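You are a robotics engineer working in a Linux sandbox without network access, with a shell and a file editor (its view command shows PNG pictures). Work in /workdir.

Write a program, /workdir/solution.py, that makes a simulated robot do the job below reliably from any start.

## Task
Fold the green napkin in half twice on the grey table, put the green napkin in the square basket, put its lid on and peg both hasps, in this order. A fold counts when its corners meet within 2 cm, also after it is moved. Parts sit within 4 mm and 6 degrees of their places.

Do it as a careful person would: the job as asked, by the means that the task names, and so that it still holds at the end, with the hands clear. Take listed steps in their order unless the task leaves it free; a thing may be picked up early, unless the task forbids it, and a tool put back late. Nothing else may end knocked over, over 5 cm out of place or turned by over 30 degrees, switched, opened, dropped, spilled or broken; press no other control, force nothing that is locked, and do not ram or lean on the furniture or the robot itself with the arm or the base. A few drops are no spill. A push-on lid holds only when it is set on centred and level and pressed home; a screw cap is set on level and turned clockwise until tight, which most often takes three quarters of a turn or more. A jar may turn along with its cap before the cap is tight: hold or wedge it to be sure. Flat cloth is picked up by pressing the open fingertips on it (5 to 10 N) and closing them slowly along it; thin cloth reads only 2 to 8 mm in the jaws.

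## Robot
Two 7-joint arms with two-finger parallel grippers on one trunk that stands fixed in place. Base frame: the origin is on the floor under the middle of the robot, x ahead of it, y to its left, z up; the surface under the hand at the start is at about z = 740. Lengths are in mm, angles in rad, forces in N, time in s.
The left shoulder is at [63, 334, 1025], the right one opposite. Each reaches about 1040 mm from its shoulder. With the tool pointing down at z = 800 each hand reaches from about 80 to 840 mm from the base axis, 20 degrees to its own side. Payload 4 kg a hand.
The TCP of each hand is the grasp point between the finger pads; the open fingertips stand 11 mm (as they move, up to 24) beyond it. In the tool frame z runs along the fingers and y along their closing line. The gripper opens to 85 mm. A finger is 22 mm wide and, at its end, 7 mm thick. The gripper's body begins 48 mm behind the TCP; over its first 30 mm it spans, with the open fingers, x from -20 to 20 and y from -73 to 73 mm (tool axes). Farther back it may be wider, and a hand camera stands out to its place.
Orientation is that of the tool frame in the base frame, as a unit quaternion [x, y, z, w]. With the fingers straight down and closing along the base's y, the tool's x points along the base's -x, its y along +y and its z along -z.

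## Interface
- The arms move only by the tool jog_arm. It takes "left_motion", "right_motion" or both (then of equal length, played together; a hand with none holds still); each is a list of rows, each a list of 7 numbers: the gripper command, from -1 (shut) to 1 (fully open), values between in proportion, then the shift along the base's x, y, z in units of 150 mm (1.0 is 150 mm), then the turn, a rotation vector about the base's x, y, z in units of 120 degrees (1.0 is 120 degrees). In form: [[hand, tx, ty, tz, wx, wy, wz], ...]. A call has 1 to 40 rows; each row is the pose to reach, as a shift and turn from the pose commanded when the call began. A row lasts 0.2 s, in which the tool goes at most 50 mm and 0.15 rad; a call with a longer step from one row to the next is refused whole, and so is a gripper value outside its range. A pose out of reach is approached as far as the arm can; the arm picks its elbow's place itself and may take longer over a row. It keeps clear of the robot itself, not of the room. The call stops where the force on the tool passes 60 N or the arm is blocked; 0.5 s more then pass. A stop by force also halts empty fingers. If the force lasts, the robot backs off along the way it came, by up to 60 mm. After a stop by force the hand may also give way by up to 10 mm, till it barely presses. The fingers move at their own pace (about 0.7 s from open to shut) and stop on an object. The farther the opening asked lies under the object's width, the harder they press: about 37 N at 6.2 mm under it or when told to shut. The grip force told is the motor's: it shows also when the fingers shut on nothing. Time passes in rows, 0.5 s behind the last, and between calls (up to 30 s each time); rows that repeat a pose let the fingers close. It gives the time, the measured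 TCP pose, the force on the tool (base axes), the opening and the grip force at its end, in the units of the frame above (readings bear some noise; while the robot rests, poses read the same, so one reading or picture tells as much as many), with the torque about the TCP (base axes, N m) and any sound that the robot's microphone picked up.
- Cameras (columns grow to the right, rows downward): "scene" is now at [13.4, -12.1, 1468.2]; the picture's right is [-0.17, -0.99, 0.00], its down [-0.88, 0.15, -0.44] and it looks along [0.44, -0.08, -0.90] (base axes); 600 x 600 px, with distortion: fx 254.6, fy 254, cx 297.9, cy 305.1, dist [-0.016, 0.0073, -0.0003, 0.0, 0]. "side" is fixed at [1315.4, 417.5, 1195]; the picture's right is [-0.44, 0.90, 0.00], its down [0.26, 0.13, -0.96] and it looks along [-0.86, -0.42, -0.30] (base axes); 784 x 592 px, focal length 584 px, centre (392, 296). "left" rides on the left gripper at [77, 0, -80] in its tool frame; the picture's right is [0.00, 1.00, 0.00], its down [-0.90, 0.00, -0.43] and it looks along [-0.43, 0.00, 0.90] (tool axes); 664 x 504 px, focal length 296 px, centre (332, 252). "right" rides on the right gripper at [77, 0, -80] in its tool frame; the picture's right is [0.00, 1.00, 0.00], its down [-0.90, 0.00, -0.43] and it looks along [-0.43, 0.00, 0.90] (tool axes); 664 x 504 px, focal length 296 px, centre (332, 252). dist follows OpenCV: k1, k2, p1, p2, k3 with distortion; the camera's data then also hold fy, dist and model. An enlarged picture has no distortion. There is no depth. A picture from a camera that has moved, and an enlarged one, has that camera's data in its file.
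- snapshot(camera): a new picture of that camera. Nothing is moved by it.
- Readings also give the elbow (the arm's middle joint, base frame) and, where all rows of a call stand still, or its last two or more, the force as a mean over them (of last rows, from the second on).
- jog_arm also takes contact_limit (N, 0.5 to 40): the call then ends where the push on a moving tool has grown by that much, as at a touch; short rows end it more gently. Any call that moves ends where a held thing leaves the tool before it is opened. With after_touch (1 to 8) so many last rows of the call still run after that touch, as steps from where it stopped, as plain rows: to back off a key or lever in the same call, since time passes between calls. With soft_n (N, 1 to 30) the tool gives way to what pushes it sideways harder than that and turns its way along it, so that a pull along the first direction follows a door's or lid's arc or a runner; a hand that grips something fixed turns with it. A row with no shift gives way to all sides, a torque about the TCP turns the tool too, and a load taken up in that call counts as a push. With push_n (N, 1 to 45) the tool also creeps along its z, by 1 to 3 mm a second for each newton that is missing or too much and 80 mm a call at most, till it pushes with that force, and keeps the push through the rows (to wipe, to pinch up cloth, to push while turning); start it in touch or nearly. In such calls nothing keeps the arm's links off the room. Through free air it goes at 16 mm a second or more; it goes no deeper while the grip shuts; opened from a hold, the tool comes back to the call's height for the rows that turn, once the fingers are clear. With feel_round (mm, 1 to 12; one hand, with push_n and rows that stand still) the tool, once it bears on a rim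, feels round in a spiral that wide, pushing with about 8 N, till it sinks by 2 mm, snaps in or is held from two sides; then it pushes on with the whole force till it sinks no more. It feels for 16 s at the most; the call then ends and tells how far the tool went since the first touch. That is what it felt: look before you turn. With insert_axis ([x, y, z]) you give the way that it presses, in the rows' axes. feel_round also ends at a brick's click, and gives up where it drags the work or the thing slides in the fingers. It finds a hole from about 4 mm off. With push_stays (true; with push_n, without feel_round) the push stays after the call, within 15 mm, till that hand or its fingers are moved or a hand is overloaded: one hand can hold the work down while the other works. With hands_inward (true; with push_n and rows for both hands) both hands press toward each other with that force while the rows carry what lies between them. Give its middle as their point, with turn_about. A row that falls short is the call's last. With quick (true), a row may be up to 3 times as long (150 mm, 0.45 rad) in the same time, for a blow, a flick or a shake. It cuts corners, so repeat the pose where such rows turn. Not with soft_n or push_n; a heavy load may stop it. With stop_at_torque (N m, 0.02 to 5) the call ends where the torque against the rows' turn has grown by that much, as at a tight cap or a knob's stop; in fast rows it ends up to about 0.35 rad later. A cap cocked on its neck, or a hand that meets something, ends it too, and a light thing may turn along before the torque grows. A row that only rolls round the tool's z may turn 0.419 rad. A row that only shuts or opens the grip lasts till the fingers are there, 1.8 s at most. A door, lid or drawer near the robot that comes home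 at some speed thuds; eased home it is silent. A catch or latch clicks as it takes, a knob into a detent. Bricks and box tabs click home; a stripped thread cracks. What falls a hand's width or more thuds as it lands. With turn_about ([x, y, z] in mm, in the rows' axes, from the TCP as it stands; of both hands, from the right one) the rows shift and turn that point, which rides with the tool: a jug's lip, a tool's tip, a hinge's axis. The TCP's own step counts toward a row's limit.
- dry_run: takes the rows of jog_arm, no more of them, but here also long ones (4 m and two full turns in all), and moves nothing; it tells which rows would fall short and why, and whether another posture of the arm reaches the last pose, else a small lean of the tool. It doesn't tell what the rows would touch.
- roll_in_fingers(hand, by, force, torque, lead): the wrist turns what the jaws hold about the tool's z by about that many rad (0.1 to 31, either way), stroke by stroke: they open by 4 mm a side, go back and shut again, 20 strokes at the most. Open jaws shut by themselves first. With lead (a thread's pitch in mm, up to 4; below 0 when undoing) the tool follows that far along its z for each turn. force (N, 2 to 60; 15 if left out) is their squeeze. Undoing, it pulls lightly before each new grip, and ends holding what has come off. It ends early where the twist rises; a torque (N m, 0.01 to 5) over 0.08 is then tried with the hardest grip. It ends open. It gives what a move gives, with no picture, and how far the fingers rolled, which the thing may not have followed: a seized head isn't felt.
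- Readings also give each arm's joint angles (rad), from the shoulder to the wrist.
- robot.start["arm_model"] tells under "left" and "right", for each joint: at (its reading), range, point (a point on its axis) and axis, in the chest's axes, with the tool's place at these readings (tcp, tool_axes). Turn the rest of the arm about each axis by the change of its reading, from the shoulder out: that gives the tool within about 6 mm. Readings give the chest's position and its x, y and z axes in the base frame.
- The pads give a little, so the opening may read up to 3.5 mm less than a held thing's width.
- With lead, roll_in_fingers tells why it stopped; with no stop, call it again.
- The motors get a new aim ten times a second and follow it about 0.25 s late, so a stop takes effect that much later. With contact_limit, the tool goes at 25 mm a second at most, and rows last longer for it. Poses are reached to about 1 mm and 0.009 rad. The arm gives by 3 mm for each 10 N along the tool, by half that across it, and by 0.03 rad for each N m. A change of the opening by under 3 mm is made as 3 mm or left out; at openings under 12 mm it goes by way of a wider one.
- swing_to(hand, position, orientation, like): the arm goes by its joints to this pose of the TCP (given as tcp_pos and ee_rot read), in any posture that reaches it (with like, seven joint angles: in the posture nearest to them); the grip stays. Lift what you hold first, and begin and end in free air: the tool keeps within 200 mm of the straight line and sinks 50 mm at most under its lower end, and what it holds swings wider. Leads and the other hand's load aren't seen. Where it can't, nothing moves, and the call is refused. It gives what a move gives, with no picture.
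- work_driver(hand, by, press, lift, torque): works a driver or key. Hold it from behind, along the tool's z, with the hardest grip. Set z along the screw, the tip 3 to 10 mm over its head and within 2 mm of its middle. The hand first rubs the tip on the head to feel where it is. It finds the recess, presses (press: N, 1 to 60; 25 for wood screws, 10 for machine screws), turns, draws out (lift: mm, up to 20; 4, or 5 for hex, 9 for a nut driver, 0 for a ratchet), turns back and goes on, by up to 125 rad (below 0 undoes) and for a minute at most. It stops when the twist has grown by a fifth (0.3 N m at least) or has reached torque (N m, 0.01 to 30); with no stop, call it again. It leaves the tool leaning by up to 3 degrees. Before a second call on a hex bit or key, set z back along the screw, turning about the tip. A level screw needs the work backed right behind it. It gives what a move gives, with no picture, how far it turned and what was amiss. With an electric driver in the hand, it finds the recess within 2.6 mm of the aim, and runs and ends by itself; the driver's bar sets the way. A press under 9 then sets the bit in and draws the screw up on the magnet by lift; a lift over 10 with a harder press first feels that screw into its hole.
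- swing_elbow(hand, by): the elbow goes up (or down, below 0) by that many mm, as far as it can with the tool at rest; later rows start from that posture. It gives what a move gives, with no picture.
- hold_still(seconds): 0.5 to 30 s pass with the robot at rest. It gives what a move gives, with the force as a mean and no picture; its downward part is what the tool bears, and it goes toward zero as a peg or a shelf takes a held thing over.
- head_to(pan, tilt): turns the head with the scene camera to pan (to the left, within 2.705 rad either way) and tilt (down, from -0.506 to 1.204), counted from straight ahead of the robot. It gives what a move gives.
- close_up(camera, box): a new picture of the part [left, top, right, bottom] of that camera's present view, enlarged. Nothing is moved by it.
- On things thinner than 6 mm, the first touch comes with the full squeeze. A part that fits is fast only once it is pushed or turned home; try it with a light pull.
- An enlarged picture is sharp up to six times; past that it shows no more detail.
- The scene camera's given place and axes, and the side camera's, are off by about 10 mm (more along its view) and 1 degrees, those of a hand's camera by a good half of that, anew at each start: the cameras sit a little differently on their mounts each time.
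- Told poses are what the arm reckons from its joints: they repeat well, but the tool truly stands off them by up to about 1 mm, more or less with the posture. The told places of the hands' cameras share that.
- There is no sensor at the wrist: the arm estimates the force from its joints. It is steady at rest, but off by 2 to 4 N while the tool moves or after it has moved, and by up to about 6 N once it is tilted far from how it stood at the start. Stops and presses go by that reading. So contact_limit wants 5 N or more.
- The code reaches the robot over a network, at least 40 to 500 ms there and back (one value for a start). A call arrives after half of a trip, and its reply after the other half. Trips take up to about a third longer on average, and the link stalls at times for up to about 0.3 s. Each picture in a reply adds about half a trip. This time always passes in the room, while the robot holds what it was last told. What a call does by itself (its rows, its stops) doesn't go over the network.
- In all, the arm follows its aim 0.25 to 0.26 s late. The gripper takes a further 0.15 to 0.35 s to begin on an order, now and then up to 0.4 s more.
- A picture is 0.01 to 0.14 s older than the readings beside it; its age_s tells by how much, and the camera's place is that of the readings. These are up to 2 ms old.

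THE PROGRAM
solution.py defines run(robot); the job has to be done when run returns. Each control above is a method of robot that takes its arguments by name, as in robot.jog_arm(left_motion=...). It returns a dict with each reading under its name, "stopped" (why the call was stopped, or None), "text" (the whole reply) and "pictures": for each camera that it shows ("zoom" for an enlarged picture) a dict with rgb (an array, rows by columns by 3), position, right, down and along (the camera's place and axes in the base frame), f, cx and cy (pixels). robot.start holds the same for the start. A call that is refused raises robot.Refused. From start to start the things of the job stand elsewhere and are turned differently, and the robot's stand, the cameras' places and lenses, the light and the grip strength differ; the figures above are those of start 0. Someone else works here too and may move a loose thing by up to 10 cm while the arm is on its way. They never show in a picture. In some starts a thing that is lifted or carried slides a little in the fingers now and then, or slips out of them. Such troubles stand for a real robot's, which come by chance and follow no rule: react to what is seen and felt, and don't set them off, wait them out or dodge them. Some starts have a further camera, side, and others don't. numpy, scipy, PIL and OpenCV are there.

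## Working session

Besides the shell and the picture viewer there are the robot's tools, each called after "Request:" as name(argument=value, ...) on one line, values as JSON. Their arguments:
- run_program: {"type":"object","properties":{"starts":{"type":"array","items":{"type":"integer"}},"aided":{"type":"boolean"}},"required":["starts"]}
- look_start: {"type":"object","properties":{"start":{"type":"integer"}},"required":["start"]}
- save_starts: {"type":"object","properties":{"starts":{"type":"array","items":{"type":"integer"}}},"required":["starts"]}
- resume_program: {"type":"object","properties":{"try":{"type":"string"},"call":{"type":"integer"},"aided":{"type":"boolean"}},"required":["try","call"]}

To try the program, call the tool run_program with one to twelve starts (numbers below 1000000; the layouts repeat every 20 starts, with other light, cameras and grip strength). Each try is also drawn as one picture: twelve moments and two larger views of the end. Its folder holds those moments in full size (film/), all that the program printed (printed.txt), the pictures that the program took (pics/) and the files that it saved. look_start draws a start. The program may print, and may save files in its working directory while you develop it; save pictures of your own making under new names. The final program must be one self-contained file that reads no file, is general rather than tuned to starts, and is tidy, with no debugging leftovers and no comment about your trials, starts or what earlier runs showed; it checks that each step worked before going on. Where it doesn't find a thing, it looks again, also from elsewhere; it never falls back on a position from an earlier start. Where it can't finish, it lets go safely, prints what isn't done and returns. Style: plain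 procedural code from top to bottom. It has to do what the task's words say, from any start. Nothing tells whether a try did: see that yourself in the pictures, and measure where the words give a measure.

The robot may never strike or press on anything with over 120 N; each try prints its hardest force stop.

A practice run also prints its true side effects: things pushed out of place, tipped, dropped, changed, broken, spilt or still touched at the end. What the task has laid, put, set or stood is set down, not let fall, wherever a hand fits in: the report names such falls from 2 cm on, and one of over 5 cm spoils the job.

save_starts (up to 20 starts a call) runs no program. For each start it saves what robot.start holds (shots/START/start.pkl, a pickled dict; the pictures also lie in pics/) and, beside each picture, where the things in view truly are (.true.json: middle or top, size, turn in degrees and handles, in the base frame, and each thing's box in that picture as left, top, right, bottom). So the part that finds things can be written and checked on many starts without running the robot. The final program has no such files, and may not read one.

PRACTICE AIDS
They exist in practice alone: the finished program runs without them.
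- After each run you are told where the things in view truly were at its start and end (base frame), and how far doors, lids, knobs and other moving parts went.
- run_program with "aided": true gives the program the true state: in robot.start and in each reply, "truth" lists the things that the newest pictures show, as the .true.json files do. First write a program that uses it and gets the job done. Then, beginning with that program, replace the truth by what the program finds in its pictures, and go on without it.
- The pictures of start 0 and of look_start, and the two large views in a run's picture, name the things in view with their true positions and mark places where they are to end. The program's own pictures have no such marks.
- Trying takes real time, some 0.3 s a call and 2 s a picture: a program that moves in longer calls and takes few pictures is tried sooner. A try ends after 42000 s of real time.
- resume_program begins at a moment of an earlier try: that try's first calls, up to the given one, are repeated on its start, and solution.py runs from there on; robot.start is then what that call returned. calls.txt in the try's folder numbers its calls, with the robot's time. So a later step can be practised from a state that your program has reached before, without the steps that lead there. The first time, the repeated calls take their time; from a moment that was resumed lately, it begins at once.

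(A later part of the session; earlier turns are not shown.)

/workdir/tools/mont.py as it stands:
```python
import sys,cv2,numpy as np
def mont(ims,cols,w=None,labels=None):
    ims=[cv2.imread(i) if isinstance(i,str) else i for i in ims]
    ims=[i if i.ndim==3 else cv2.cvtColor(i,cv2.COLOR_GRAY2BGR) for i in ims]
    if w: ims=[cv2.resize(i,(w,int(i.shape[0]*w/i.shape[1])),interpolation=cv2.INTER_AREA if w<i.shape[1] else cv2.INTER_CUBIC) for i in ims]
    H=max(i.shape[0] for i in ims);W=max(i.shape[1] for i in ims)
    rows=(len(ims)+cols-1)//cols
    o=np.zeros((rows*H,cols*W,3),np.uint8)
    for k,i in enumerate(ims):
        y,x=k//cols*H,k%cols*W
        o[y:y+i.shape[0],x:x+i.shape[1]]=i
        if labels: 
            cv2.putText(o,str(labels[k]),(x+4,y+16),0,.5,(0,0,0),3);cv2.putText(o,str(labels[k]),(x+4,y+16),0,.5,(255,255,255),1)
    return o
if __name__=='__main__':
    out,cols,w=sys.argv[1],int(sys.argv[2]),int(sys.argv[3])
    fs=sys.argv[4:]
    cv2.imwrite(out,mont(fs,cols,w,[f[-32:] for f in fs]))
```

Request:
run_program(starts=[0,2,4,5,7,11,12,14,15,16,17,19], aided=true)

```text
start 0: the program ran to its end; ended at 143 s after 68 calls; force stops 0; side effects: none; picture: runs/006_start0/film.png
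truly, at the start (base frame, mm): green napkin middle [549.0, -29.0, 759.0], its own corners [[519.0, -17.0, 741.0], [460.0, -105.0, 741.0], [591.0, -159.0, 741.0], [664.0, 84.0, 741.0]], 33% lying open; grey table top [635.0, -140.0, 740.0], turned -90.0 degrees; square basket top [550.0, -334.0, 745.0], turned -77.0 degrees; plaited basket middle [550.0, -334.0, 770.0], turned -77.0 degrees; plaited lid middle [472.0, 316.0, 759.0], turned -21.0 degrees; basket peg middle [317.0, -258.0, 760.0], turned -106.0 degrees; basket peg middle [328.0, -425.0, 760.0], turned -88.0 degrees; folded blue t-shirt middle [481.0, -605.0, 771.0], turned -89.0 degrees; folded blue t-shirt middle [480.0, -613.0, 750.0], turned -91.0 degrees
truly, at the end (base frame, mm): green napkin middle [549.0, -29.0, 759.0], its own corners [[519.0, -17.0, 741.0], [460.0, -105.0, 741.0], [591.0, -159.0, 741.0], [664.0, 84.0, 741.0]], 33% lying open; grey table top [635.0, -140.0, 740.0], turned -90.0 degrees; plaited basket middle [553.0, -336.0, 770.0], turned -80.0 degrees; plaited lid middle [552.0, -334.0, 811.0], turned -80.0 degrees; basket peg middle [685.0, -312.0, 801.0], turned -121.0 degrees; basket peg middle [421.0, -368.0, 825.0], turned -78.0 degrees; folded blue t-shirt middle [481.0, -605.0, 771.0], turned -89.0 degrees; folded blue t-shirt middle [480.0, -613.0, 750.0], turned -91.0 degrees

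start 2: the program ran to its end; ended at 120 s after 68 calls; force stops 0; side effects: none; picture: runs/006_start2/film.png
truly, at the start (base frame, mm): green napkin middle [503.0, -96.0, 760.0], its own corners [[466.0, -87.0, 741.0], [404.0, -176.0, 768.0], [572.0, -212.0, 741.0], [565.0, -17.0, 741.0]], 30% lying open; grey table top [585.0, -190.0, 740.0], turned -90.0 degrees; square basket top [474.0, -359.0, 745.0], turned 178.0 degrees; plaited basket middle [474.0, -359.0, 770.0], turned 178.0 degrees; plaited lid middle [437.0, 256.0, 759.0], turned -118.0 degrees; basket peg middle [293.0, -307.0, 760.0], turned -96.0 degrees; basket peg middle [299.0, -487.0, 760.0], turned -54.0 degrees; folded blue t-shirt middle [431.0, -655.0, 771.0], turned -89.0 degrees; folded blue t-shirt middle [430.0, -663.0, 750.0], turned -91.0 degrees; small yellow t-shirt middle [793.0, -681.0, 772.0], its own corners (two of the hem, then the upper outer ends) [[714.0, -686.0, 741.0], [786.0, -677.0, 741.0], [842.0, -779.0, 741.0], [738.0, -604.0, 741.0]], the middle of its top edge [877.0, -703.0, 745.0], 20% lying open
truly, at the end (base frame, mm): green napkin middle [503.0, -96.0, 760.0], its own corners [[466.0, -87.0, 741.0], [404.0, -176.0, 768.0], [572.0, -212.0, 741.0], [565.0, -17.0, 741.0]], 30% lying open; grey table top [585.0, -190.0, 740.0], turned -90.0 degrees; square basket top [475.0, -359.0, 745.0], turned 178.0 degrees; plaited basket middle [475.0, -359.0, 770.0], turned 178.0 degrees; plaited lid middle [475.0, -358.0, 811.0], turned 178.0 degrees; basket peg middle [478.0, -493.0, 816.0], turned -119.0 degrees; basket peg middle [479.0, -224.0, 801.0], turned -6.0 degrees; folded blue t-shirt middle [431.0, -655.0, 771.0], turned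 -89.0 degrees; folded blue t-shirt middle [430.0, -663.0, 750.0], turned -91.0 degrees

start 4: the program ran to its end; ended at 137 s after 68 calls; force stops 0; side effects: none; picture: runs/006_start4/film.png
truly, at the start (base frame, mm): green napkin middle [530.0, -9.0, 758.0], its own corners [[501.0, 0.0, 741.0], [434.0, -81.0, 741.0], [612.0, -126.0, 741.0], [640.0, 124.0, 741.0]], 37% lying open; grey table top [635.0, -90.0, 740.0], turned -90.0 degrees; square basket top [572.0, -274.0, 745.0], turned -7.0 degrees; plaited basket middle [572.0, -274.0, 770.0], turned -7.0 degrees; plaited lid middle [464.0, 422.0, 759.0], turned -149.0 degrees; basket peg middle [333.0, -222.0, 760.0], turned -105.0 degrees; basket peg middle [326.0, -348.0, 760.0], turned -72.0 degrees; folded blue t-shirt middle [481.0, -555.0, 771.0], turned -89.0 degrees; folded blue t-shirt middle [480.0, -563.0, 750.0], turned -91.0 degrees
truly, at the end (base frame, mm): green napkin middle [530.0, -9.0, 758.0], its own corners [[501.0, 0.0, 741.0], [434.0, -81.0, 741.0], [614.0, -120.0, 741.0], [640.0, 124.0, 741.0]], 37% lying open; grey table top [635.0, -90.0, 740.0], turned -90.0 degrees; square basket top [572.0, -274.0, 745.0], turned -6.0 degrees; plaited basket middle [572.0, -274.0, 770.0], turned -6.0 degrees; plaited lid middle [571.0, -273.0, 811.0], turned 173.0 degrees; basket peg middle [587.0, -139.0, 801.0], turned -108.0 degrees; basket peg middle [746.0, -431.0, 750.0], turned -94.0 degrees; folded blue t-shirt middle [481.0, -555.0, 771.0], turned -89.0 degrees; folded blue t-shirt middle [480.0, -563.0, 750.0], turned -91.0 degrees

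start 5: the program ran to its end; ended at 162 s after 68 calls; force stops 0; side effects: none; picture: runs/006_start5/film.png
truly, at the start (base frame, mm): green napkin middle [636.0, -98.0, 762.0], its own corners [[593.0, -81.0, 741.0], [535.0, -171.0, 769.0], [680.0, -165.0, 741.0], [667.0, -22.0, 741.0]], 27% lying open; grey table top [685.0, -190.0, 740.0], turned -90.0 degrees; square basket top [611.0, -371.0, 745.0], turned -95.0 degrees; plaited basket middle [611.0, -371.0, 770.0], turned -95.0 degrees; plaited lid middle [538.0, 281.0, 759.0], turned -93.0 degrees; basket peg middle [406.0, -317.0, 760.0], turned -92.0 degrees; basket peg middle [367.0, -447.0, 760.0], turned -85.0 degrees; folded blue t-shirt middle [531.0, -655.0, 771.0], turned -89.0 degrees; folded blue t-shirt middle [530.0, -663.0, 750.0], turned -91.0 degrees
truly, at the end (base frame, mm): green napkin middle [636.0, -98.0, 762.0], its own corners [[593.0, -81.0, 741.0], [535.0, -171.0, 769.0], [680.0, -165.0, 741.0], [667.0, -22.0, 741.0]], 27% lying open; grey table top [685.0, -190.0, 740.0], turned -90.0 degrees; square basket top [605.0, -367.0, 745.0], turned -95.0 degrees; plaited basket middle [605.0, -367.0, 770.0], turned -95.0 degrees; plaited lid middle [607.0, -367.0, 811.0], turned -95.0 degrees; basket peg middle [740.0, -379.0, 801.0], turned -106.0 degrees; basket peg middle [472.0, -355.0, 801.0], turned -61.0 degrees; folded blue t-shirt middle [531.0, -655.0, 771.0], turned -89.0 degrees; folded blue t-shirt middle [530.0, -663.0, 750.0], turned -91.0 degrees

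start 7: the program ran to its end; ended at 126 s after 68 calls; force stops 0; side effects: none; picture: runs/006_start7/film.png
truly, at the start (base frame, mm): green napkin middle [480.0, -50.0, 759.0], its own corners [[446.0, -35.0, 742.0], [374.0, -96.0, 741.0], [546.0, -136.0, 741.0], [570.0, 68.0, 741.0]], 36% lying open; grey table top [585.0, -190.0, 740.0], turned -90.0 degrees; square basket top [497.0, -365.0, 745.0], turned 178.0 degrees; plaited basket middle [497.0, -365.0, 770.0], turned 178.0 degrees; plaited lid middle [437.0, 277.0, 759.0], turned 145.0 degrees; basket peg middle [310.0, -307.0, 760.0], turned -127.0 degrees; basket peg middle [286.0, -498.0, 760.0], turned -88.0 degrees; folded blue t-shirt middle [431.0, -655.0, 771.0], turned -89.0 degrees; folded blue t-shirt middle [430.0, -663.0, 750.0], turned -91.0 degrees; small yellow t-shirt middle [793.0, -681.0, 772.0], its own corners (two of the hem, then the upper outer ends) [[714.0, -686.0, 741.0], [786.0, -677.0, 741.0], [842.0, -779.0, 741.0], [738.0, -604.0, 741.0]], the middle of its top edge [877.0, -703.0, 745.0], 20% lying open
truly, at the end (base frame, mm): green napkin middle [480.0, -50.0, 759.0], its own corners [[446.0, -35.0, 742.0], [374.0, -96.0, 741.0], [546.0, -136.0, 741.0], [570.0, 68.0, 741.0]], 36% lying open; grey table top [585.0, -190.0, 740.0], turned -90.0 degrees; square basket top [492.0, -367.0, 745.0], turned 178.0 degrees; plaited basket middle [492.0, -367.0, 770.0], turned 178.0 degrees; plaited lid middle [493.0, -366.0, 811.0], turned 178.0 degrees; basket peg middle [488.0, -502.0, 801.0], turned -148.0 degrees; basket peg middle [491.0, -230.0, 816.0], turned -40.0 degrees; folded blue t-shirt middle [431.0, -655.0, 771.0], turned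 -89.0 degrees; folded blue t-shirt middle [430.0, -663.0, 750.0], turned -91.0 degrees

start 11: the program ran to its end; ended at 114 s after 68 calls; force stops 0; side effects: none; picture: runs/006_start11/film.png
truly, at the start (base frame, mm): green napkin middle [510.0, 70.0, 760.0], its own corners [[474.0, 86.0, 741.0], [401.0, 12.0, 741.0], [566.0, -30.0, 746.0], [576.0, 137.0, 741.0]], 26% lying open; grey table top [585.0, -90.0, 740.0], turned -90.0 degrees; square basket top [527.0, -251.0, 745.0], turned 111.0 degrees; plaited basket middle [527.0, -251.0, 770.0], turned 111.0 degrees; plaited lid middle [437.0, 362.0, 759.0], turned 10.0 degrees; basket peg middle [292.0, -243.0, 760.0], turned -120.0 degrees; basket peg middle [286.0, -364.0, 760.0], turned -77.0 degrees; folded blue t-shirt middle [431.0, -555.0, 771.0], turned -89.0 degrees; folded blue t-shirt middle [430.0, -563.0, 750.0], turned -91.0 degrees
truly, at the end (base frame, mm): green napkin middle [510.0, 70.0, 760.0], its own corners [[474.0, 86.0, 741.0], [401.0, 12.0, 741.0], [566.0, -30.0, 746.0], [576.0, 137.0, 741.0]], 26% lying open; grey table top [585.0, -90.0, 740.0], turned -90.0 degrees; square basket top [532.0, -259.0, 745.0], turned 110.0 degrees; plaited basket middle [532.0, -259.0, 770.0], turned 110.0 degrees; plaited lid middle [532.0, -257.0, 811.0], turned -70.0 degrees; basket peg middle [405.0, -305.0, 801.0], turned -141.0 degrees; basket peg middle [659.0, -212.0, 801.0], turned -58.0 degrees; folded blue t-shirt middle [431.0, -555.0, 771.0], turned -89.0 degrees; folded blue t-shirt middle [430.0, -563.0, 750.0], turned -91.0 degrees

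start 12: the program ran to its end; ended at 145 s after 68 calls; force stops 0; side effects: none; picture: runs/006_start12/film.png
truly, at the start (base frame, mm): green napkin middle [551.0, 123.0, 760.0], its own corners [[523.0, 160.0, 741.0], [444.0, 95.0, 741.0], [570.0, -26.0, 741.0], [627.0, 196.0, 741.0]], 31% lying open; grey table top [685.0, -40.0, 740.0], turned -90.0 degrees; square basket top [615.0, -208.0, 745.0], turned -103.0 degrees; plaited basket middle [615.0, -208.0, 770.0], turned -103.0 degrees; plaited lid middle [530.0, 414.0, 759.0], turned 172.0 degrees; basket peg middle [407.0, -184.0, 760.0], turned -91.0 degrees; basket peg middle [406.0, -340.0, 760.0], turned -95.0 degrees; folded blue t-shirt middle [531.0, -505.0, 771.0], turned -89.0 degrees; folded blue t-shirt middle [530.0, -513.0, 750.0], turned -91.0 degrees
truly, at the end (base frame, mm): green napkin middle [551.0, 121.0, 756.0], its own corners [[524.0, 169.0, 741.0], [439.0, 81.0, 741.0], [570.0, -27.0, 741.0], [630.0, 199.0, 741.0]], 33% lying open; grey table top [685.0, -40.0, 740.0], turned -90.0 degrees; square basket top [616.0, -204.0, 745.0], turned -102.0 degrees; plaited basket middle [616.0, -204.0, 770.0], turned -102.0 degrees; plaited lid middle [616.0, -203.0, 811.0], turned -102.0 degrees; basket peg middle [714.0, -365.0, 750.0], turned -52.0 degrees; basket peg middle [484.0, -176.0, 801.0], turned -79.0 degrees; folded blue t-shirt middle [531.0, -505.0, 771.0], turned -89.0 degrees; folded blue t-shirt middle [530.0, -513.0, 750.0], turned -91.0 degrees

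start 14: the program ran to its end; ended at 142 s after 68 calls; force stops 0; side effects: none; picture: runs/006_start14/film.png
truly, at the start (base frame, mm): green napkin middle [475.0, -41.0, 760.0], its own corners [[439.0, -23.0, 741.0], [367.0, -67.0, 742.0], [518.0, -159.0, 741.0], [560.0, 29.0, 741.0]], 31% lying open; grey table top [635.0, -140.0, 740.0], turned -90.0 degrees; square basket top [574.0, -292.0, 745.0], turned 11.0 degrees; plaited basket middle [574.0, -292.0, 770.0], turned 11.0 degrees; plaited lid middle [464.0, 329.0, 759.0], turned 13.0 degrees; basket peg middle [361.0, -279.0, 760.0], turned -98.0 degrees; basket peg middle [326.0, -399.0, 760.0], turned -118.0 degrees; folded blue t-shirt middle [481.0, -605.0, 771.0], turned -89.0 degrees; folded blue t-shirt middle [480.0, -613.0, 750.0], turned -91.0 degrees
truly, at the end (base frame, mm): green napkin middle [475.0, -41.0, 760.0], its own corners [[439.0, -23.0, 741.0], [367.0, -67.0, 742.0], [518.0, -157.0, 741.0], [560.0, 29.0, 741.0]], 31% lying open; grey table top [635.0, -140.0, 740.0], turned -90.0 degrees; square basket top [585.0, -291.0, 745.0], turned 7.0 degrees; plaited basket middle [585.0, -291.0, 770.0], turned 7.0 degrees; plaited lid middle [586.0, -290.0, 811.0], turned 6.0 degrees; basket peg middle [569.0, -163.0, 816.0], turned -69.0 degrees; basket peg middle [600.0, -425.0, 801.0], turned -113.0 degrees; folded blue t-shirt middle [481.0, -605.0, 771.0], turned -89.0 degrees; folded blue t-shirt middle [480.0, -613.0, 750.0], turned -91.0 degrees

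start 15: the program ran to its end; ended at 135 s after 68 calls; force stops 0; side effects: none; picture: runs/006_start15/film.png
truly, at the start (base frame, mm): green napkin middle [423.0, -6.0, 760.0], its own corners [[390.0, 26.0, 741.0], [313.0, -36.0, 741.0], [475.0, -99.0, 741.0], [523.0, 46.0, 741.0]], 31% lying open; grey table top [585.0, -90.0, 740.0], turned -90.0 degrees; square basket top [472.0, -259.0, 745.0], turned -10.0 degrees; plaited basket middle [472.0, -259.0, 770.0], turned -10.0 degrees; plaited lid middle [429.0, 356.0, 759.0], turned -162.0 degrees; basket peg middle [274.0, -224.0, 760.0], turned -123.0 degrees; basket peg middle [296.0, -369.0, 760.0], turned -88.0 degrees; folded blue t-shirt middle [431.0, -555.0, 771.0], turned -89.0 degrees; folded blue t-shirt middle [430.0, -563.0, 750.0], turned -91.0 degrees
truly, at the end (base frame, mm): green napkin middle [423.0, -6.0, 760.0], its own corners [[390.0, 26.0, 741.0], [313.0, -36.0, 741.0], [476.0, -98.0, 741.0], [523.0, 46.0, 741.0]], 31% lying open; grey table top [585.0, -90.0, 740.0], turned -90.0 degrees; plaited basket middle [478.0, -266.0, 770.0], turned -10.0 degrees; plaited lid middle [476.0, -266.0, 811.0], turned 170.0 degrees; basket peg middle [507.0, -131.0, 816.0], turned -125.0 degrees; basket peg middle [453.0, -399.0, 801.0], turned -89.0 degrees; folded blue t-shirt middle [431.0, -555.0, 771.0], turned -89.0 degrees; folded blue t-shirt middle [430.0, -563.0, 750.0], turned -91.0 degrees

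start 16: the program ran to its end; ended at 130 s after 68 calls; force stops 0; side effects: none; picture: runs/006_start16/film.png
truly, at the start (base frame, mm): green napkin middle [529.0, 102.0, 762.0], its own corners [[494.0, 115.0, 741.0], [430.0, 27.0, 762.0], [590.0, -33.0, 741.0], [565.0, 187.0, 741.0]], 31% lying open; grey table top [585.0, 10.0, 740.0], turned -90.0 degrees; square basket top [528.0, -202.0, 745.0], turned -92.0 degrees; plaited basket middle [528.0, -202.0, 770.0], turned -92.0 degrees; plaited lid middle [434.0, 456.0, 759.0], turned 57.0 degrees; basket peg middle [319.0, -142.0, 760.0], turned -115.0 degrees; basket peg middle [279.0, -260.0, 760.0], turned -89.0 degrees; folded blue t-shirt middle [431.0, -455.0, 771.0], turned -89.0 degrees; folded blue t-shirt middle [430.0, -463.0, 750.0], turned -91.0 degrees; small yellow t-shirt middle [793.0, -481.0, 772.0], its own corners (two of the hem, then the upper outer ends) [[714.0, -486.0, 741.0], [786.0, -477.0, 741.0], [842.0, -579.0, 741.0], [738.0, -404.0, 741.0]], the middle of its top edge [877.0, -503.0, 745.0], 20% lying open
truly, at the end (base frame, mm): green napkin middle [527.0, 105.0, 757.0], its own corners [[488.0, 112.0, 741.0], [410.0, 63.0, 753.0], [590.0, -33.0, 741.0], [565.0, 186.0, 741.0]], 32% lying open; grey table top [585.0, 10.0, 740.0], turned -90.0 degrees; square basket top [525.0, -204.0, 745.0], turned -90.0 degrees; plaited basket middle [525.0, -204.0, 770.0], turned -90.0 degrees; plaited lid middle [525.0, -204.0, 811.0], turned 89.0 degrees; basket peg middle [732.0, -109.0, 750.0], turned 163.0 degrees; basket peg middle [279.0, -183.0, 760.0], turned -141.0 degrees; folded blue t-shirt middle [431.0, -455.0, 771.0], turned -89.0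 degrees; folded blue t-shirt middle [430.0, -463.0, 750.0], turned -91.0 degrees; small yellow t-shirt middle [793.0, -481.0, 772.0], its own corners (two of the hem, then the upper outer ends) [[714.0, -486.0, 741.0], [786.0, -477.0, 741.0], [842.0, -579.0, 741.0], [738.0, -404.0, 741.0]], the middle of its top edge [877.0, -503.0, 745.0], 20% lying open

start 17: the program ran to its end; ended at 153 s after 68 calls; force stops 0; side effects: none; picture: runs/006_start17/film.png
truly, at the start (base frame, mm): green napkin middle [473.0, 129.0, 761.0], its own corners [[438.0, 147.0, 741.0], [388.0, 34.0, 776.0], [543.0, -24.0, 741.0], [532.0, 216.0, 741.0]], 29% lying open; grey table top [535.0, -40.0, 740.0], turned -90.0 degrees; square basket top [477.0, -249.0, 745.0], turned -97.0 degrees; plaited basket middle [477.0, -249.0, 770.0], turned -97.0 degrees; plaited lid middle [398.0, 428.0, 759.0], turned 154.0 degrees; basket peg middle [222.0, -201.0, 760.0], turned -100.0 degrees; basket peg middle [221.0, -326.0, 760.0], turned -103.0 degrees; folded blue t-shirt middle [381.0, -505.0, 771.0], turned -89.0 degrees; folded blue t-shirt middle [380.0, -513.0, 750.0], turned -91.0 degrees; small yellow t-shirt middle [743.0, -531.0, 772.0], its own corners (two of the hem, then the upper outer ends) [[664.0, -536.0, 741.0], [736.0, -527.0, 741.0], [792.0, -629.0, 741.0], [688.0, -454.0, 741.0]], the middle of its top edge [827.0, -553.0, 745.0], 20% lying open
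truly, at the end (base frame, mm): green napkin middle [475.0, 130.0, 753.0], its own corners [[437.0, 147.0, 741.0], [365.0, 71.0, 756.0], [545.0, -22.0, 741.0], [542.0, 217.0, 741.0]], 31% lying open; grey table top [535.0, -40.0, 740.0], turned -90.0 degrees; plaited basket middle [466.0, -243.0, 770.0], turned -99.0 degrees; plaited lid middle [466.0, -240.0, 811.0], turned 81.0 degrees; basket peg middle [599.0, -263.0, 801.0], turned -132.0 degrees; basket peg middle [274.0, -360.0, 750.0], turned -152.0 degrees; folded blue t-shirt middle [381.0, -505.0, 771.0], turned -89.0 degrees; folded blue t-shirt middle [380.0, -513.0, 750.0], turned -91.0 degrees

start 19: the program ran to its end; ended at 136 s after 68 calls; force stops 0; side effects: none; picture: runs/006_start19/film.png
truly, at the start (base frame, mm): green napkin middle [567.0, -49.0, 757.0], its own corners [[529.0, -41.0, 741.0], [466.0, -95.0, 741.0], [631.0, -156.0, 741.0], [656.0, 64.0, 741.0]], 35% lying open; grey table top [635.0, -240.0, 740.0], turned -90.0 degrees; square basket top [564.0, -446.0, 745.0], turned -98.0 degrees; plaited basket middle [564.0, -446.0, 770.0], turned -98.0 degrees; plaited lid middle [487.0, 236.0, 759.0], turned -71.0 degrees; basket peg middle [319.0, -372.0, 760.0], turned -88.0 degrees; basket peg middle [364.0, -504.0, 760.0], turned -86.0 degrees; folded blue t-shirt middle [481.0, -705.0, 771.0], turned -89.0 degrees; folded blue t-shirt middle [480.0, -713.0, 750.0], turned -91.0 degrees
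truly, at the end (base frame, mm): green napkin middle [567.0, -49.0, 757.0], its own corners [[529.0, -41.0, 741.0], [466.0, -95.0, 741.0], [631.0, -156.0, 741.0], [656.0, 64.0, 741.0]], 35% lying open; grey table top [635.0, -240.0, 740.0], turned -90.0 degrees; plaited basket middle [560.0, -443.0, 770.0], turned -98.0 degrees; plaited lid middle [559.0, -443.0, 811.0], turned -97.0 degrees; basket peg middle [693.0, -461.0, 801.0], turned -86.0 degrees; basket peg middle [426.0, -425.0, 801.0], turned -70.0 degrees; folded blue t-shirt middle [481.0, -705.0, 771.0], turned -89.0 degrees; folded blue t-shirt middle [480.0, -713.0, 750.0], turned -91.0 degrees
```

```bash
cd /workdir; cut -c1-330 runs/006_start0/log.txt | grep -v "^    p[0-9]" | sed -n 1,60p; grep -h SHORT runs/006_*/log.txt | cut -c1-150
```

```text
layout 0 0 0.0
calibrated t=28.7 wall=75 l [432.6, 315.5, 1090.5] F[0, -3, 2] w85.1 g0 q3 0.0 q7 -0.0 | r [509.7, -334.6, 1089.1] F[0, 0, -2] w85.1 g0 q3 0.0 q7 0.0
       plaited lid [472.0, 316.0, 759.0] -21.0 0 [740.0, 778.0]
knob t=33.2 wall=88 l [472.0, 316.3, 781.4] F[0, -2, 1] w25.5 g37 q3 0.1 q7 -0.4
       plaited lid [472.0, 336.0, 837.0] -77.0 1 [816.0, 858.0]
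stopped stopped in row 1 (left hand): the force on the tool changed by as much as was asked; the commanded pose now li
lid down t=39.2 wall=114 l [379.9, 234.6, 781.0] F[1, -3, 1] w25.5 g36 q3 -0.1 q7 0.0
       plaited lid [380.0, 235.0, 759.0] -77.0 0 [740.0, 778.0]
knob t=50.3 wall=154 r [379.7, 235.3, 780.5] F[1, -1, 1] w26.0 g36 q3 -0.1 q7 -0.9
       plaited lid [379.0, 236.0, 842.0] -77.0 0 [823.0, 861.0]
       plaited lid [551.0, -334.0, 843.0] -78.0 0 [824.0, 863.0]
       plaited lid [551.0, -335.0, 844.0] -78.0 0 [824.0, 863.0]
       plaited basket [550.0, -334.0, 770.0] -77.0 0 [740.0, 800.0]
stopped stopped in row 1 (right hand): the force on the tool changed by as much as was asked; the commanded pose now l
lid touch t=57.3 wall=180 r [549.2, -333.6, 832.6] F[0, 0, -1] w26.0 g37 q3 -0.1 q7 0.1
       plaited lid [550.0, -333.0, 811.0] -78.0 0 [792.0, 830.0]
       plaited basket [550.0, -334.0, 770.0] -77.0 0 [740.0, 800.0]
lid felt t=74.6 wall=254 r [552.2, -339.0, 829.0] F[3, 1, 6] w25.5 g37 q3 -0.1 q7 0.2
t: 74.6
left_tcp_pos: [450.4, 500.3, 1000.3]
left_ee_rot: [1.0, -0.001, -0.002, -0.002]
left_contact_force: [-0.7, -1.8, -1.5]
left_mean force: [-0.81, -1.79, -1.42]
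left_wrist_torque: [0.18, -0.01, -0.01]
left_gripper_width: 85.1
left_grasp_force: 0.0
left_joint angles: [-0.353, 0.321, 0.079, 1.621, -0.021, 1.201, 0.436]
left_elbow: [182.9, 380.9, 1424.1]
right_tcp_pos: [552.2, -339.0, 829.0]
right_ee_rot: [0.993, 0
       plaited lid [552.0, -339.0, 811.0] -78.0 0 [792.0, 830.0]
       plaited basket [552.0, -340.0, 770.0] -78.0 0 [740.0, 800.0]
SHORT right [6.07 0.  ] [ 552. -339.  969.] [-0.131, 0.494, -0.164, 1.482, 0.082, 1.164, 0.188]
       plaited lid [552.0, -339.0, 811.0] -78.0 0 [792.0, 830.0]
       plaited basket [552.0, -340.0, 770.0] -78.0 0 [740.0, 800.0]
peg [ 317. -258.] hole [ 684.0499261  -311.93192174] lean 0 0.2910997791413756 0.03694829373178469
       basket peg [317.0, -258.0, 760.0] -106.0 0 [740.0, 780.0]
       basket peg [328.0, -425.0, 760.0] -88.0 0 [740.0, 780.0]
peg gripped t=86.3 wall=291 r [317.2, -258.1, 786.1] F[-1, 0, 0] w22.3 g36 q3 -0.1 q7 -0.2
       basket peg [684.0, -311.0, 860.0] -120.0 0 [840.0, 880.0]
       basket peg [328.0, -425.0, 760.0] -88.0 0 [740.0, 780.0]
stopped stopped in row 1 (right hand): the force on the tool changed by as much as was asked; the commanded pose now l
peg touch e=0.0 tip z 782.8 t=92.5 wall=313 r [684.8, -312.0, 828.9] F[-1, 1, 0] w22.3 g37 q3 -0.1 q7 -0.0
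peg felt tip z 782.9 t=109.7 wall=387 r [686.0, -312.2, 829.0] F[2, -2, 6] w22.3 g37 q3 -0.1 q7 -0.0
t: 109.7
left_tcp_pos: [450.3, 500.2, 1000.4]
left_ee_rot: [1.0, -0.001, -0.002, -0.002]
left_contact_force: [0.3, -1.8, 0.6]
left_mean force: [0.28, -1.73, 0.16]
left_wrist_torque: [0.19, 0.14, 0.06]
left_gripper_width: 85.1
left_grasp_force: 0.1
left_joint angles: [-0.353, 0.321, 0.079, 1.621, -0.021, 1.201, 0.436]
left_elbow: [182.9, 380.9, 1424.1]
right_tcp_pos: [686.0, -312.2, 829.0]
right_ee_rot: [1.0, 0.013, 0
SHORT right [6.82 0.01] [ 686. -312.  899.] [-0.007, 0.878, -0.089, 0.991, 0.073, 1.274, -0.035]
       basket peg [686.0, -312.0, 801.0] -121.0 0 [781.0, 821.0]
       basket peg [328.0, -425.0, 760.0] -88.0 0 [740.0, 780.0]
       plaited lid [552.0, -335.0, 811.0] -80.0 0 [792.0, 830.0]
SHORT right [6.07 0.  ] [ 552. -339.  969.] [-0.131, 0.494, -0.164, 1.482, 0.082, 1.164, 0.188]
SHORT right [6.82 0.01] [ 686. -312.  899.] [-0.007, 0.878, -0.089, 0.991, 0.073, 1.274, -0.035]
SHORT right [6.34 0.  ] [ 658. -197.  922.] [0.155, 0.831, -0.145, 1.019, 0.112, 1.295, -0.066]
SHORT right [6.3  0.01] [ 604. -262.  900.] [0.082, 0.92, -0.105, 0.944, 0.077, 1.576, -0.028]
SHORT right [6.33 0.02] [ 586. -140.  899.] [0.258, 0.728, -0.166, 1.309, 0.127, 1.114, -0.08]
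```

```bash
cd /workdir && for s in 0 2 4 5 7 11 12 14 15 16 17 19; do echo "== $(head -1 runs/006_start$s/log.txt | cut -c1-24)"; grep -A1 -E "^lid touch|^lid felt|^peg touch|^peg felt|^peg gripped" runs/006_start$s/log.txt | grep -v "^--" | grep -v "^    p" | sed -E 's/wall=[0-9]+ //; s/q3.*//; s/t=[0-9.]+ r//' | sed -E 's/^(.{0,170}).*/\1/' | grep -v "^stopped" | grep -v "^t:" | tr '\n' ';' | cut -c1-900; echo; done
```

```text
== layout 0 0 0.0
lid touch  [549.2, -333.6, 832.6] F[0, 0, -1] w26.0 g37 ;lid felt  [552.2, -339.0, 829.0] F[3, 1, 6] w25.5 g37 ;peg gripped  [317.2, -258.1, 786.1] F[-1, 0, 0] w22.3 g36 ;peg touch e=0.0 tip z 782.8  [684.8, -312.0, 828.9] F[-1, 1, 0] w22.3 g37 ;peg felt tip z 782.9  [686.0, -312.2, 829.0] F[2, -2, 6] w22.3 g37 ;peg gripped  [328.3, -424.8, 786.3] F[-1, 0, 0] w22.8 g37 ;peg touch e=1.2 tip z 804.8  [419.9, -367.3, 851.1] F[0, 1, 2] w22.8 g37 ;peg felt tip z 803.2  [421.3, -368.4, 849.5] F[1, 2, 6] w22.8 g37 ;

== layout 2 1.5 0.0
lid touch  [475.4, -357.0, 833.5] F[1, -1, 2] w26.0 g38 ;lid felt  [473.3, -361.2, 829.1] F[4, -2, 7] w25.6 g38 ;peg gripped  [295.3, -307.1, 785.5] F[0, -2, 2] w22.4 g38 ;peg touch e=1.2 tip z 805.1  [474.1, -494.4, 850.6] F[0, -3, 2] w22.4 g38 ;peg felt tip z 798.5  [470.3, -495.8, 844.0] F[0, -1, 2] w22.4 g38 ;peg gripped  [299.1, -486.9, 785.8] F[0, -4, 2] w22.8 g38 ;peg touch e=2.4 tip z 799.0  [478.4, -224.4, 844.8] F[-1, -1, 1] w22.8 g38 ;peg felt tip z 783.1  [481.4, -223.5, 828.9] F[-1, -1, 4] w22.8 g38 ;

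== layout 4 3 0.0
lid touch  [569.5, -271.5, 838.8] F[-1, 1, -2] w25.9 g27 ;lid felt  [570.5, -275.7, 828.8] F[2, 0, 5] w25.6 g27 ;peg gripped  [333.2, -221.8, 786.3] F[0, 1, 0] w22.9 g27 ;peg touch e=2.4 tip z 803.5  [586.5, -140.1, 849.8] F[-1, 1, 0] w22.9 g28 ;peg felt tip z 782.6  [586.4, -139.5, 828.9] F[-3, 1, 9] w22.9 g28 ;peg gripped  [325.7, -348.1, 786.1] F[-1, 1, 1] w22.9 g28 ;peg touch e=3.5 tip z 804.7  [556.5, -412.8, 850.8] F[-2, 1, 0] w22.9 g28 ;peg felt tip z 797.5  [555.1, -407.9, 843.6] F[-1, 0, 1] w22.9 g27 ;

== layout 5 4.5 0.0
lid touch  [607.6, -371.8, 837.7] F[0, 0, 2] w26.1 g27 ;lid felt  [609.6, -370.2, 829.2] F[1, -1, 9] w25.5 g27 ;peg gripped  [406.1, -316.9, 785.7] F[-1, 1, 1] w22.9 g27 ;peg touch e=3.5 tip z 806.1  [738.8, -383.0, 851.8] F[0, 1, 1] w22.3 g27 ;peg felt tip z 789.9  [740.1, -380.6, 835.6] F[0, 1, 3] w22.3 g26 ;peg gripped  [367.0, -446.7, 786.2] F[0, 0, 2] w22.9 g26 ;peg touch e=0.0 tip z 804.6  [473.6, -359.5, 850.8] F[-1, -1, 3] w22.9 g26 ;peg felt tip z 783.3  [472.0, -355.5, 829.5] F[0, 0, 3] w22.3 g27 ;

== layout 7 0 0.01745329251
lid touch  [497.2, -364.6, 837.7] F[0, 0, 1] w25.9 g28 ;lid felt  [493.4, -364.4, 830.1] F[-4, 0, 8] w25.6 g28 ;peg gripped  [310.7, -305.9, 786.0] F[2, -1, 1] w22.9 g28 ;peg touch e=0.0 tip z 804.6  [488.9, -502.1, 850.6] F[0, 1, 1] w22.9 g28 ;peg felt tip z 797.9  [490.4, -500.3, 843.9] F[1, 0, 0] w22.9 g28 ;peg gripped  [286.0, -498.4, 785.3] F[-1, 2, 1] w22.9 g28 ;peg touch e=1.2 tip z 805.2  [497.7, -232.5, 850.5] F[1, 0, 1] w22.9 g28 ;peg felt tip z 799.1  [498.0, -232.5, 844.4] F[0, 0, 1] w22.9 g28 ;

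== layout 11 1.5 0.01745329
lid touch  [527.9, -251.7, 832.8] F[1, 0, 1] w26.0 g25 ;lid felt  [531.2, -257.0, 829.0] F[4, 2, 8] w25.6 g25 ;peg gripped  [294.6, -242.3, 785.8] F[1, 0, 1] w22.8 g25 ;peg touch e=1.2 tip z 803.7  [407.4, -305.6, 849.5] F[1, -1, 1] w22.8 g25 ;peg felt tip z 784.7  [407.7, -305.5, 830.5] F[0, 0, 3] w22.8 g25 ;peg gripped  [288.5, -364.3, 786.0] F[1, -1, 1] w22.8 g25 ;peg touch e=2.4 tip z 802.5  [662.3, -209.8, 848.5] F[1, 0, 0] w22.8 g24 ;peg felt tip z 784.5  [661.9, -212.3, 830.5] F[0, -2, 3] w22.8 g25 ;

== layout 12 3 0.0174532925
lid touch  [618.3, -206.7, 837.0] F[-1, -4, 1] w25.9 g36 ;lid felt  [614.2, -203.8, 831.2] F[0, -2, 0] w25.5 g36 ;peg gripped  [407.0, -184.8, 786.2] F[-1, -1, 1] w22.9 g36 ;peg touch e=2.4 tip z 804.8  [750.1, -235.7, 851.0] F[0, -1, 1] w22.9 g36 ;peg felt tip z 797.9  [747.6, -229.7, 844.1] F[-1, -2, 1] w22.9 g36 ;peg gripped  [405.8, -340.7, 786.0] F[0, -1, 0] w22.9 g36 ;peg touch e=3.5 tip z 796.5  [484.0, -176.2, 842.5] F[0, -3, -1] w22.9 g36 ;peg felt tip z 782.8  [484.2, -175.7, 828.8] F[-1, 0, 7] w22.9 g36 ;

== layout 14 4.5 0.01745329
lid touch  [574.8, -287.8, 840.3] F[-1, 0, 0] w26.0 g27 ;lid felt  [573.1, -291.0, 832.0] F[0, 0, 1] w26.0 g27 ;peg gripped  [361.1, -278.7, 785.8] F[1, 1, 2] w22.8 g26 ;peg touch e=3.5 tip z 804.6  [552.1, -156.2, 850.4] F[1, 1, 2] w22.8 g26 ;peg felt tip z 797.3  [548.7, -155.3, 843.1] F[-1, -1, 2] w22.4 g27 ;peg gripped  [325.5, -398.5, 786.2] F[0, 0, 1] w22.8 g27 ;peg touch e=0.0 tip z 782.8  [599.0, -423.9, 829.0] F[-1, 0, 2] w22.8 g27 ;peg felt tip z 782.7  [599.7, -423.9, 828.9] F[1, -3, 8] w22.8 g26 ;

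== layout 15 0 0.0349065850
lid touch  [472.0, -259.1, 836.8] F[-1, 1, 2] w26.1 g35 ;lid felt  [476.0, -263.6, 829.0] F[3, 4, 6] w25.5 g34 ;peg gripped  [276.6, -222.9, 785.3] F[0, 0, 0] w22.8 g35 ;peg touch e=0.0 tip z 805.0  [507.3, -130.6, 850.3] F[0, 0, 1] w22.8 g35 ;peg felt tip z 799.0  [502.5, -129.9, 844.3] F[-1, 0, 1] w22.8 g35 ;peg gripped  [298.4, -370.1, 785.7] F[0, 1, 0] w22.5 g35 ;peg touch e=1.2 tip z 803.7  [454.0, -398.2, 849.4] F[0, 0, 0] w22.5 g35 ;peg felt tip z 784.4  [454.5, -398.7, 830.1] F[0, 0, 8] w22.5 g35 ;

== layout 16 1.5 0.03490658
lid touch  [527.4, -202.3, 838.6] F[-2, -1, 0] w25.5 g36 ;lid felt  [525.7, -208.9, 833.5] F[-2, 2, 1] w25.5 g36 ;peg gripped  [318.9, -142.4, 785.9] F[-2, 0, 0] w22.9 g36 ;peg touch e=1.2 tip z 809.2  [659.6, -202.8, 855.1] F[0, 0, 0] w22.9 g36 ;peg felt tip z 806.1  [657.8, -197.4, 852.0] F[-4, -2, 7] w22.4 g36 ;peg gripped  [281.5, -259.4, 785.5] F[-1, -2, 1] w22.9 g36 ;peg touch e=2.4 tip z 812.9  [394.0, -204.7, 858.4] F[-2, 1, 0] w22.9 g36 ;peg felt tip z 804.4  [396.3, -202.7, 849.9] F[0, 0, 0] w22.9 g36 ;

== layout 17 3 0.0349065850
lid touch  [477.2, -251.0, 834.5] F[0, 0, -2] w25.8 g41 ;lid felt  [468.8, -246.7, 828.8] F[1, -4, 6] w25.5 g41 ;peg gripped  [224.8, -198.8, 785.0] F[0, 0, 1] w22.8 g40 ;peg touch e=2.4 tip z 786.0  [604.2, -261.5, 831.0] F[0, 1, 1] w22.8 g41 ;peg felt tip z 785.3  [604.1, -262.3, 830.3] F[4, 0, 8] w22.8 g41 ;peg gripped  [227.7, -325.2, 783.9] F[0, -1, 0] w0.0 g33 ;peg touch e=3.5 tip z 787.2  [344.0, -232.6, 831.1] F[1, -1, 2] w0.0 g31 ;peg felt tip z 786.9  [342.9, -232.2, 830.8] F[-2, -3, 10] w0.0 g30 ;

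== layout 19 4.5 0.03490658
lid touch  [568.0, -447.7, 840.4] F[0, 0, 1] w26.0 g25 ;lid felt  [561.2, -452.2, 833.1] F[0, -2, 2] w25.6 g24 ;peg gripped  [321.2, -372.9, 786.4] F[0, 0, 0] w22.4 g25 ;peg touch e=3.5 tip z 798.6  [697.9, -467.7, 845.0] F[0, 0, 2] w22.4 g24 ;peg felt tip z 783.9  [697.1, -462.2, 830.3] F[0, 0, 1] w22.8 g25 ;peg gripped  [364.5, -504.6, 787.1] F[-1, 1, 0] w22.4 g25 ;peg touch e=0.0 tip z 802.2  [429.1, -426.6, 849.3] F[0, 0, 0] w22.4 g25 ;peg felt tip z 781.9  [425.0, -424.9, 829.0] F[0, 0, 1] w22.4 g25 ;
```

```bash
cd /workdir && ls runs/006_start2/*.jpg | xargs -n1 basename | tr '\n' ' '; python3 tools/mont.py v/a.png 3 560 runs/006_start2/p0[1-3]*.jpg runs/006_start2/p0[5-7]*.jpg runs/006_start2/*right_heldlid.jpg runs/006_start2/*overbasket.jpg runs/006_start2/*lidon.jpg; python3 tools/mont.py v/b.png 3 560 runs/006_start2/*_hole.jpg runs/006_start2/*_peg.jpg runs/006_start2/*heldpeg.jpg
```

```text
p01_left_first.jpg p02_right_first.jpg p03_scene_first.jpg p04_left_cal0.jpg p05_right_cal0.jpg p06_left_cal1.jpg p07_right_cal1.jpg p08_left_cal2.jpg p09_right_cal2.jpg p10_left_cal3.jpg p11_right_cal3.jpg p12_scene_s.jpg p13_left_knob.jpg p14_left_heldlid.jpg p15_right_knob.jpg p16_right_heldlid.jpg p17_right_overbasket.jpg p18_scene_s.jpg p19_right_touch.jpg p20_right_felt.jpg p21_right_lidon.jpg p22_scene_s.jpg p23_right_hole.jpg p24_right_peg.jpg p25_right_heldpeg.jpg p26_right_pegin.jpg p27_right_hole.jpg p28_right_peg.jpg p29_right_heldpeg.jpg p30_right_pegin.jpg p31_right_end.jpg 
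```

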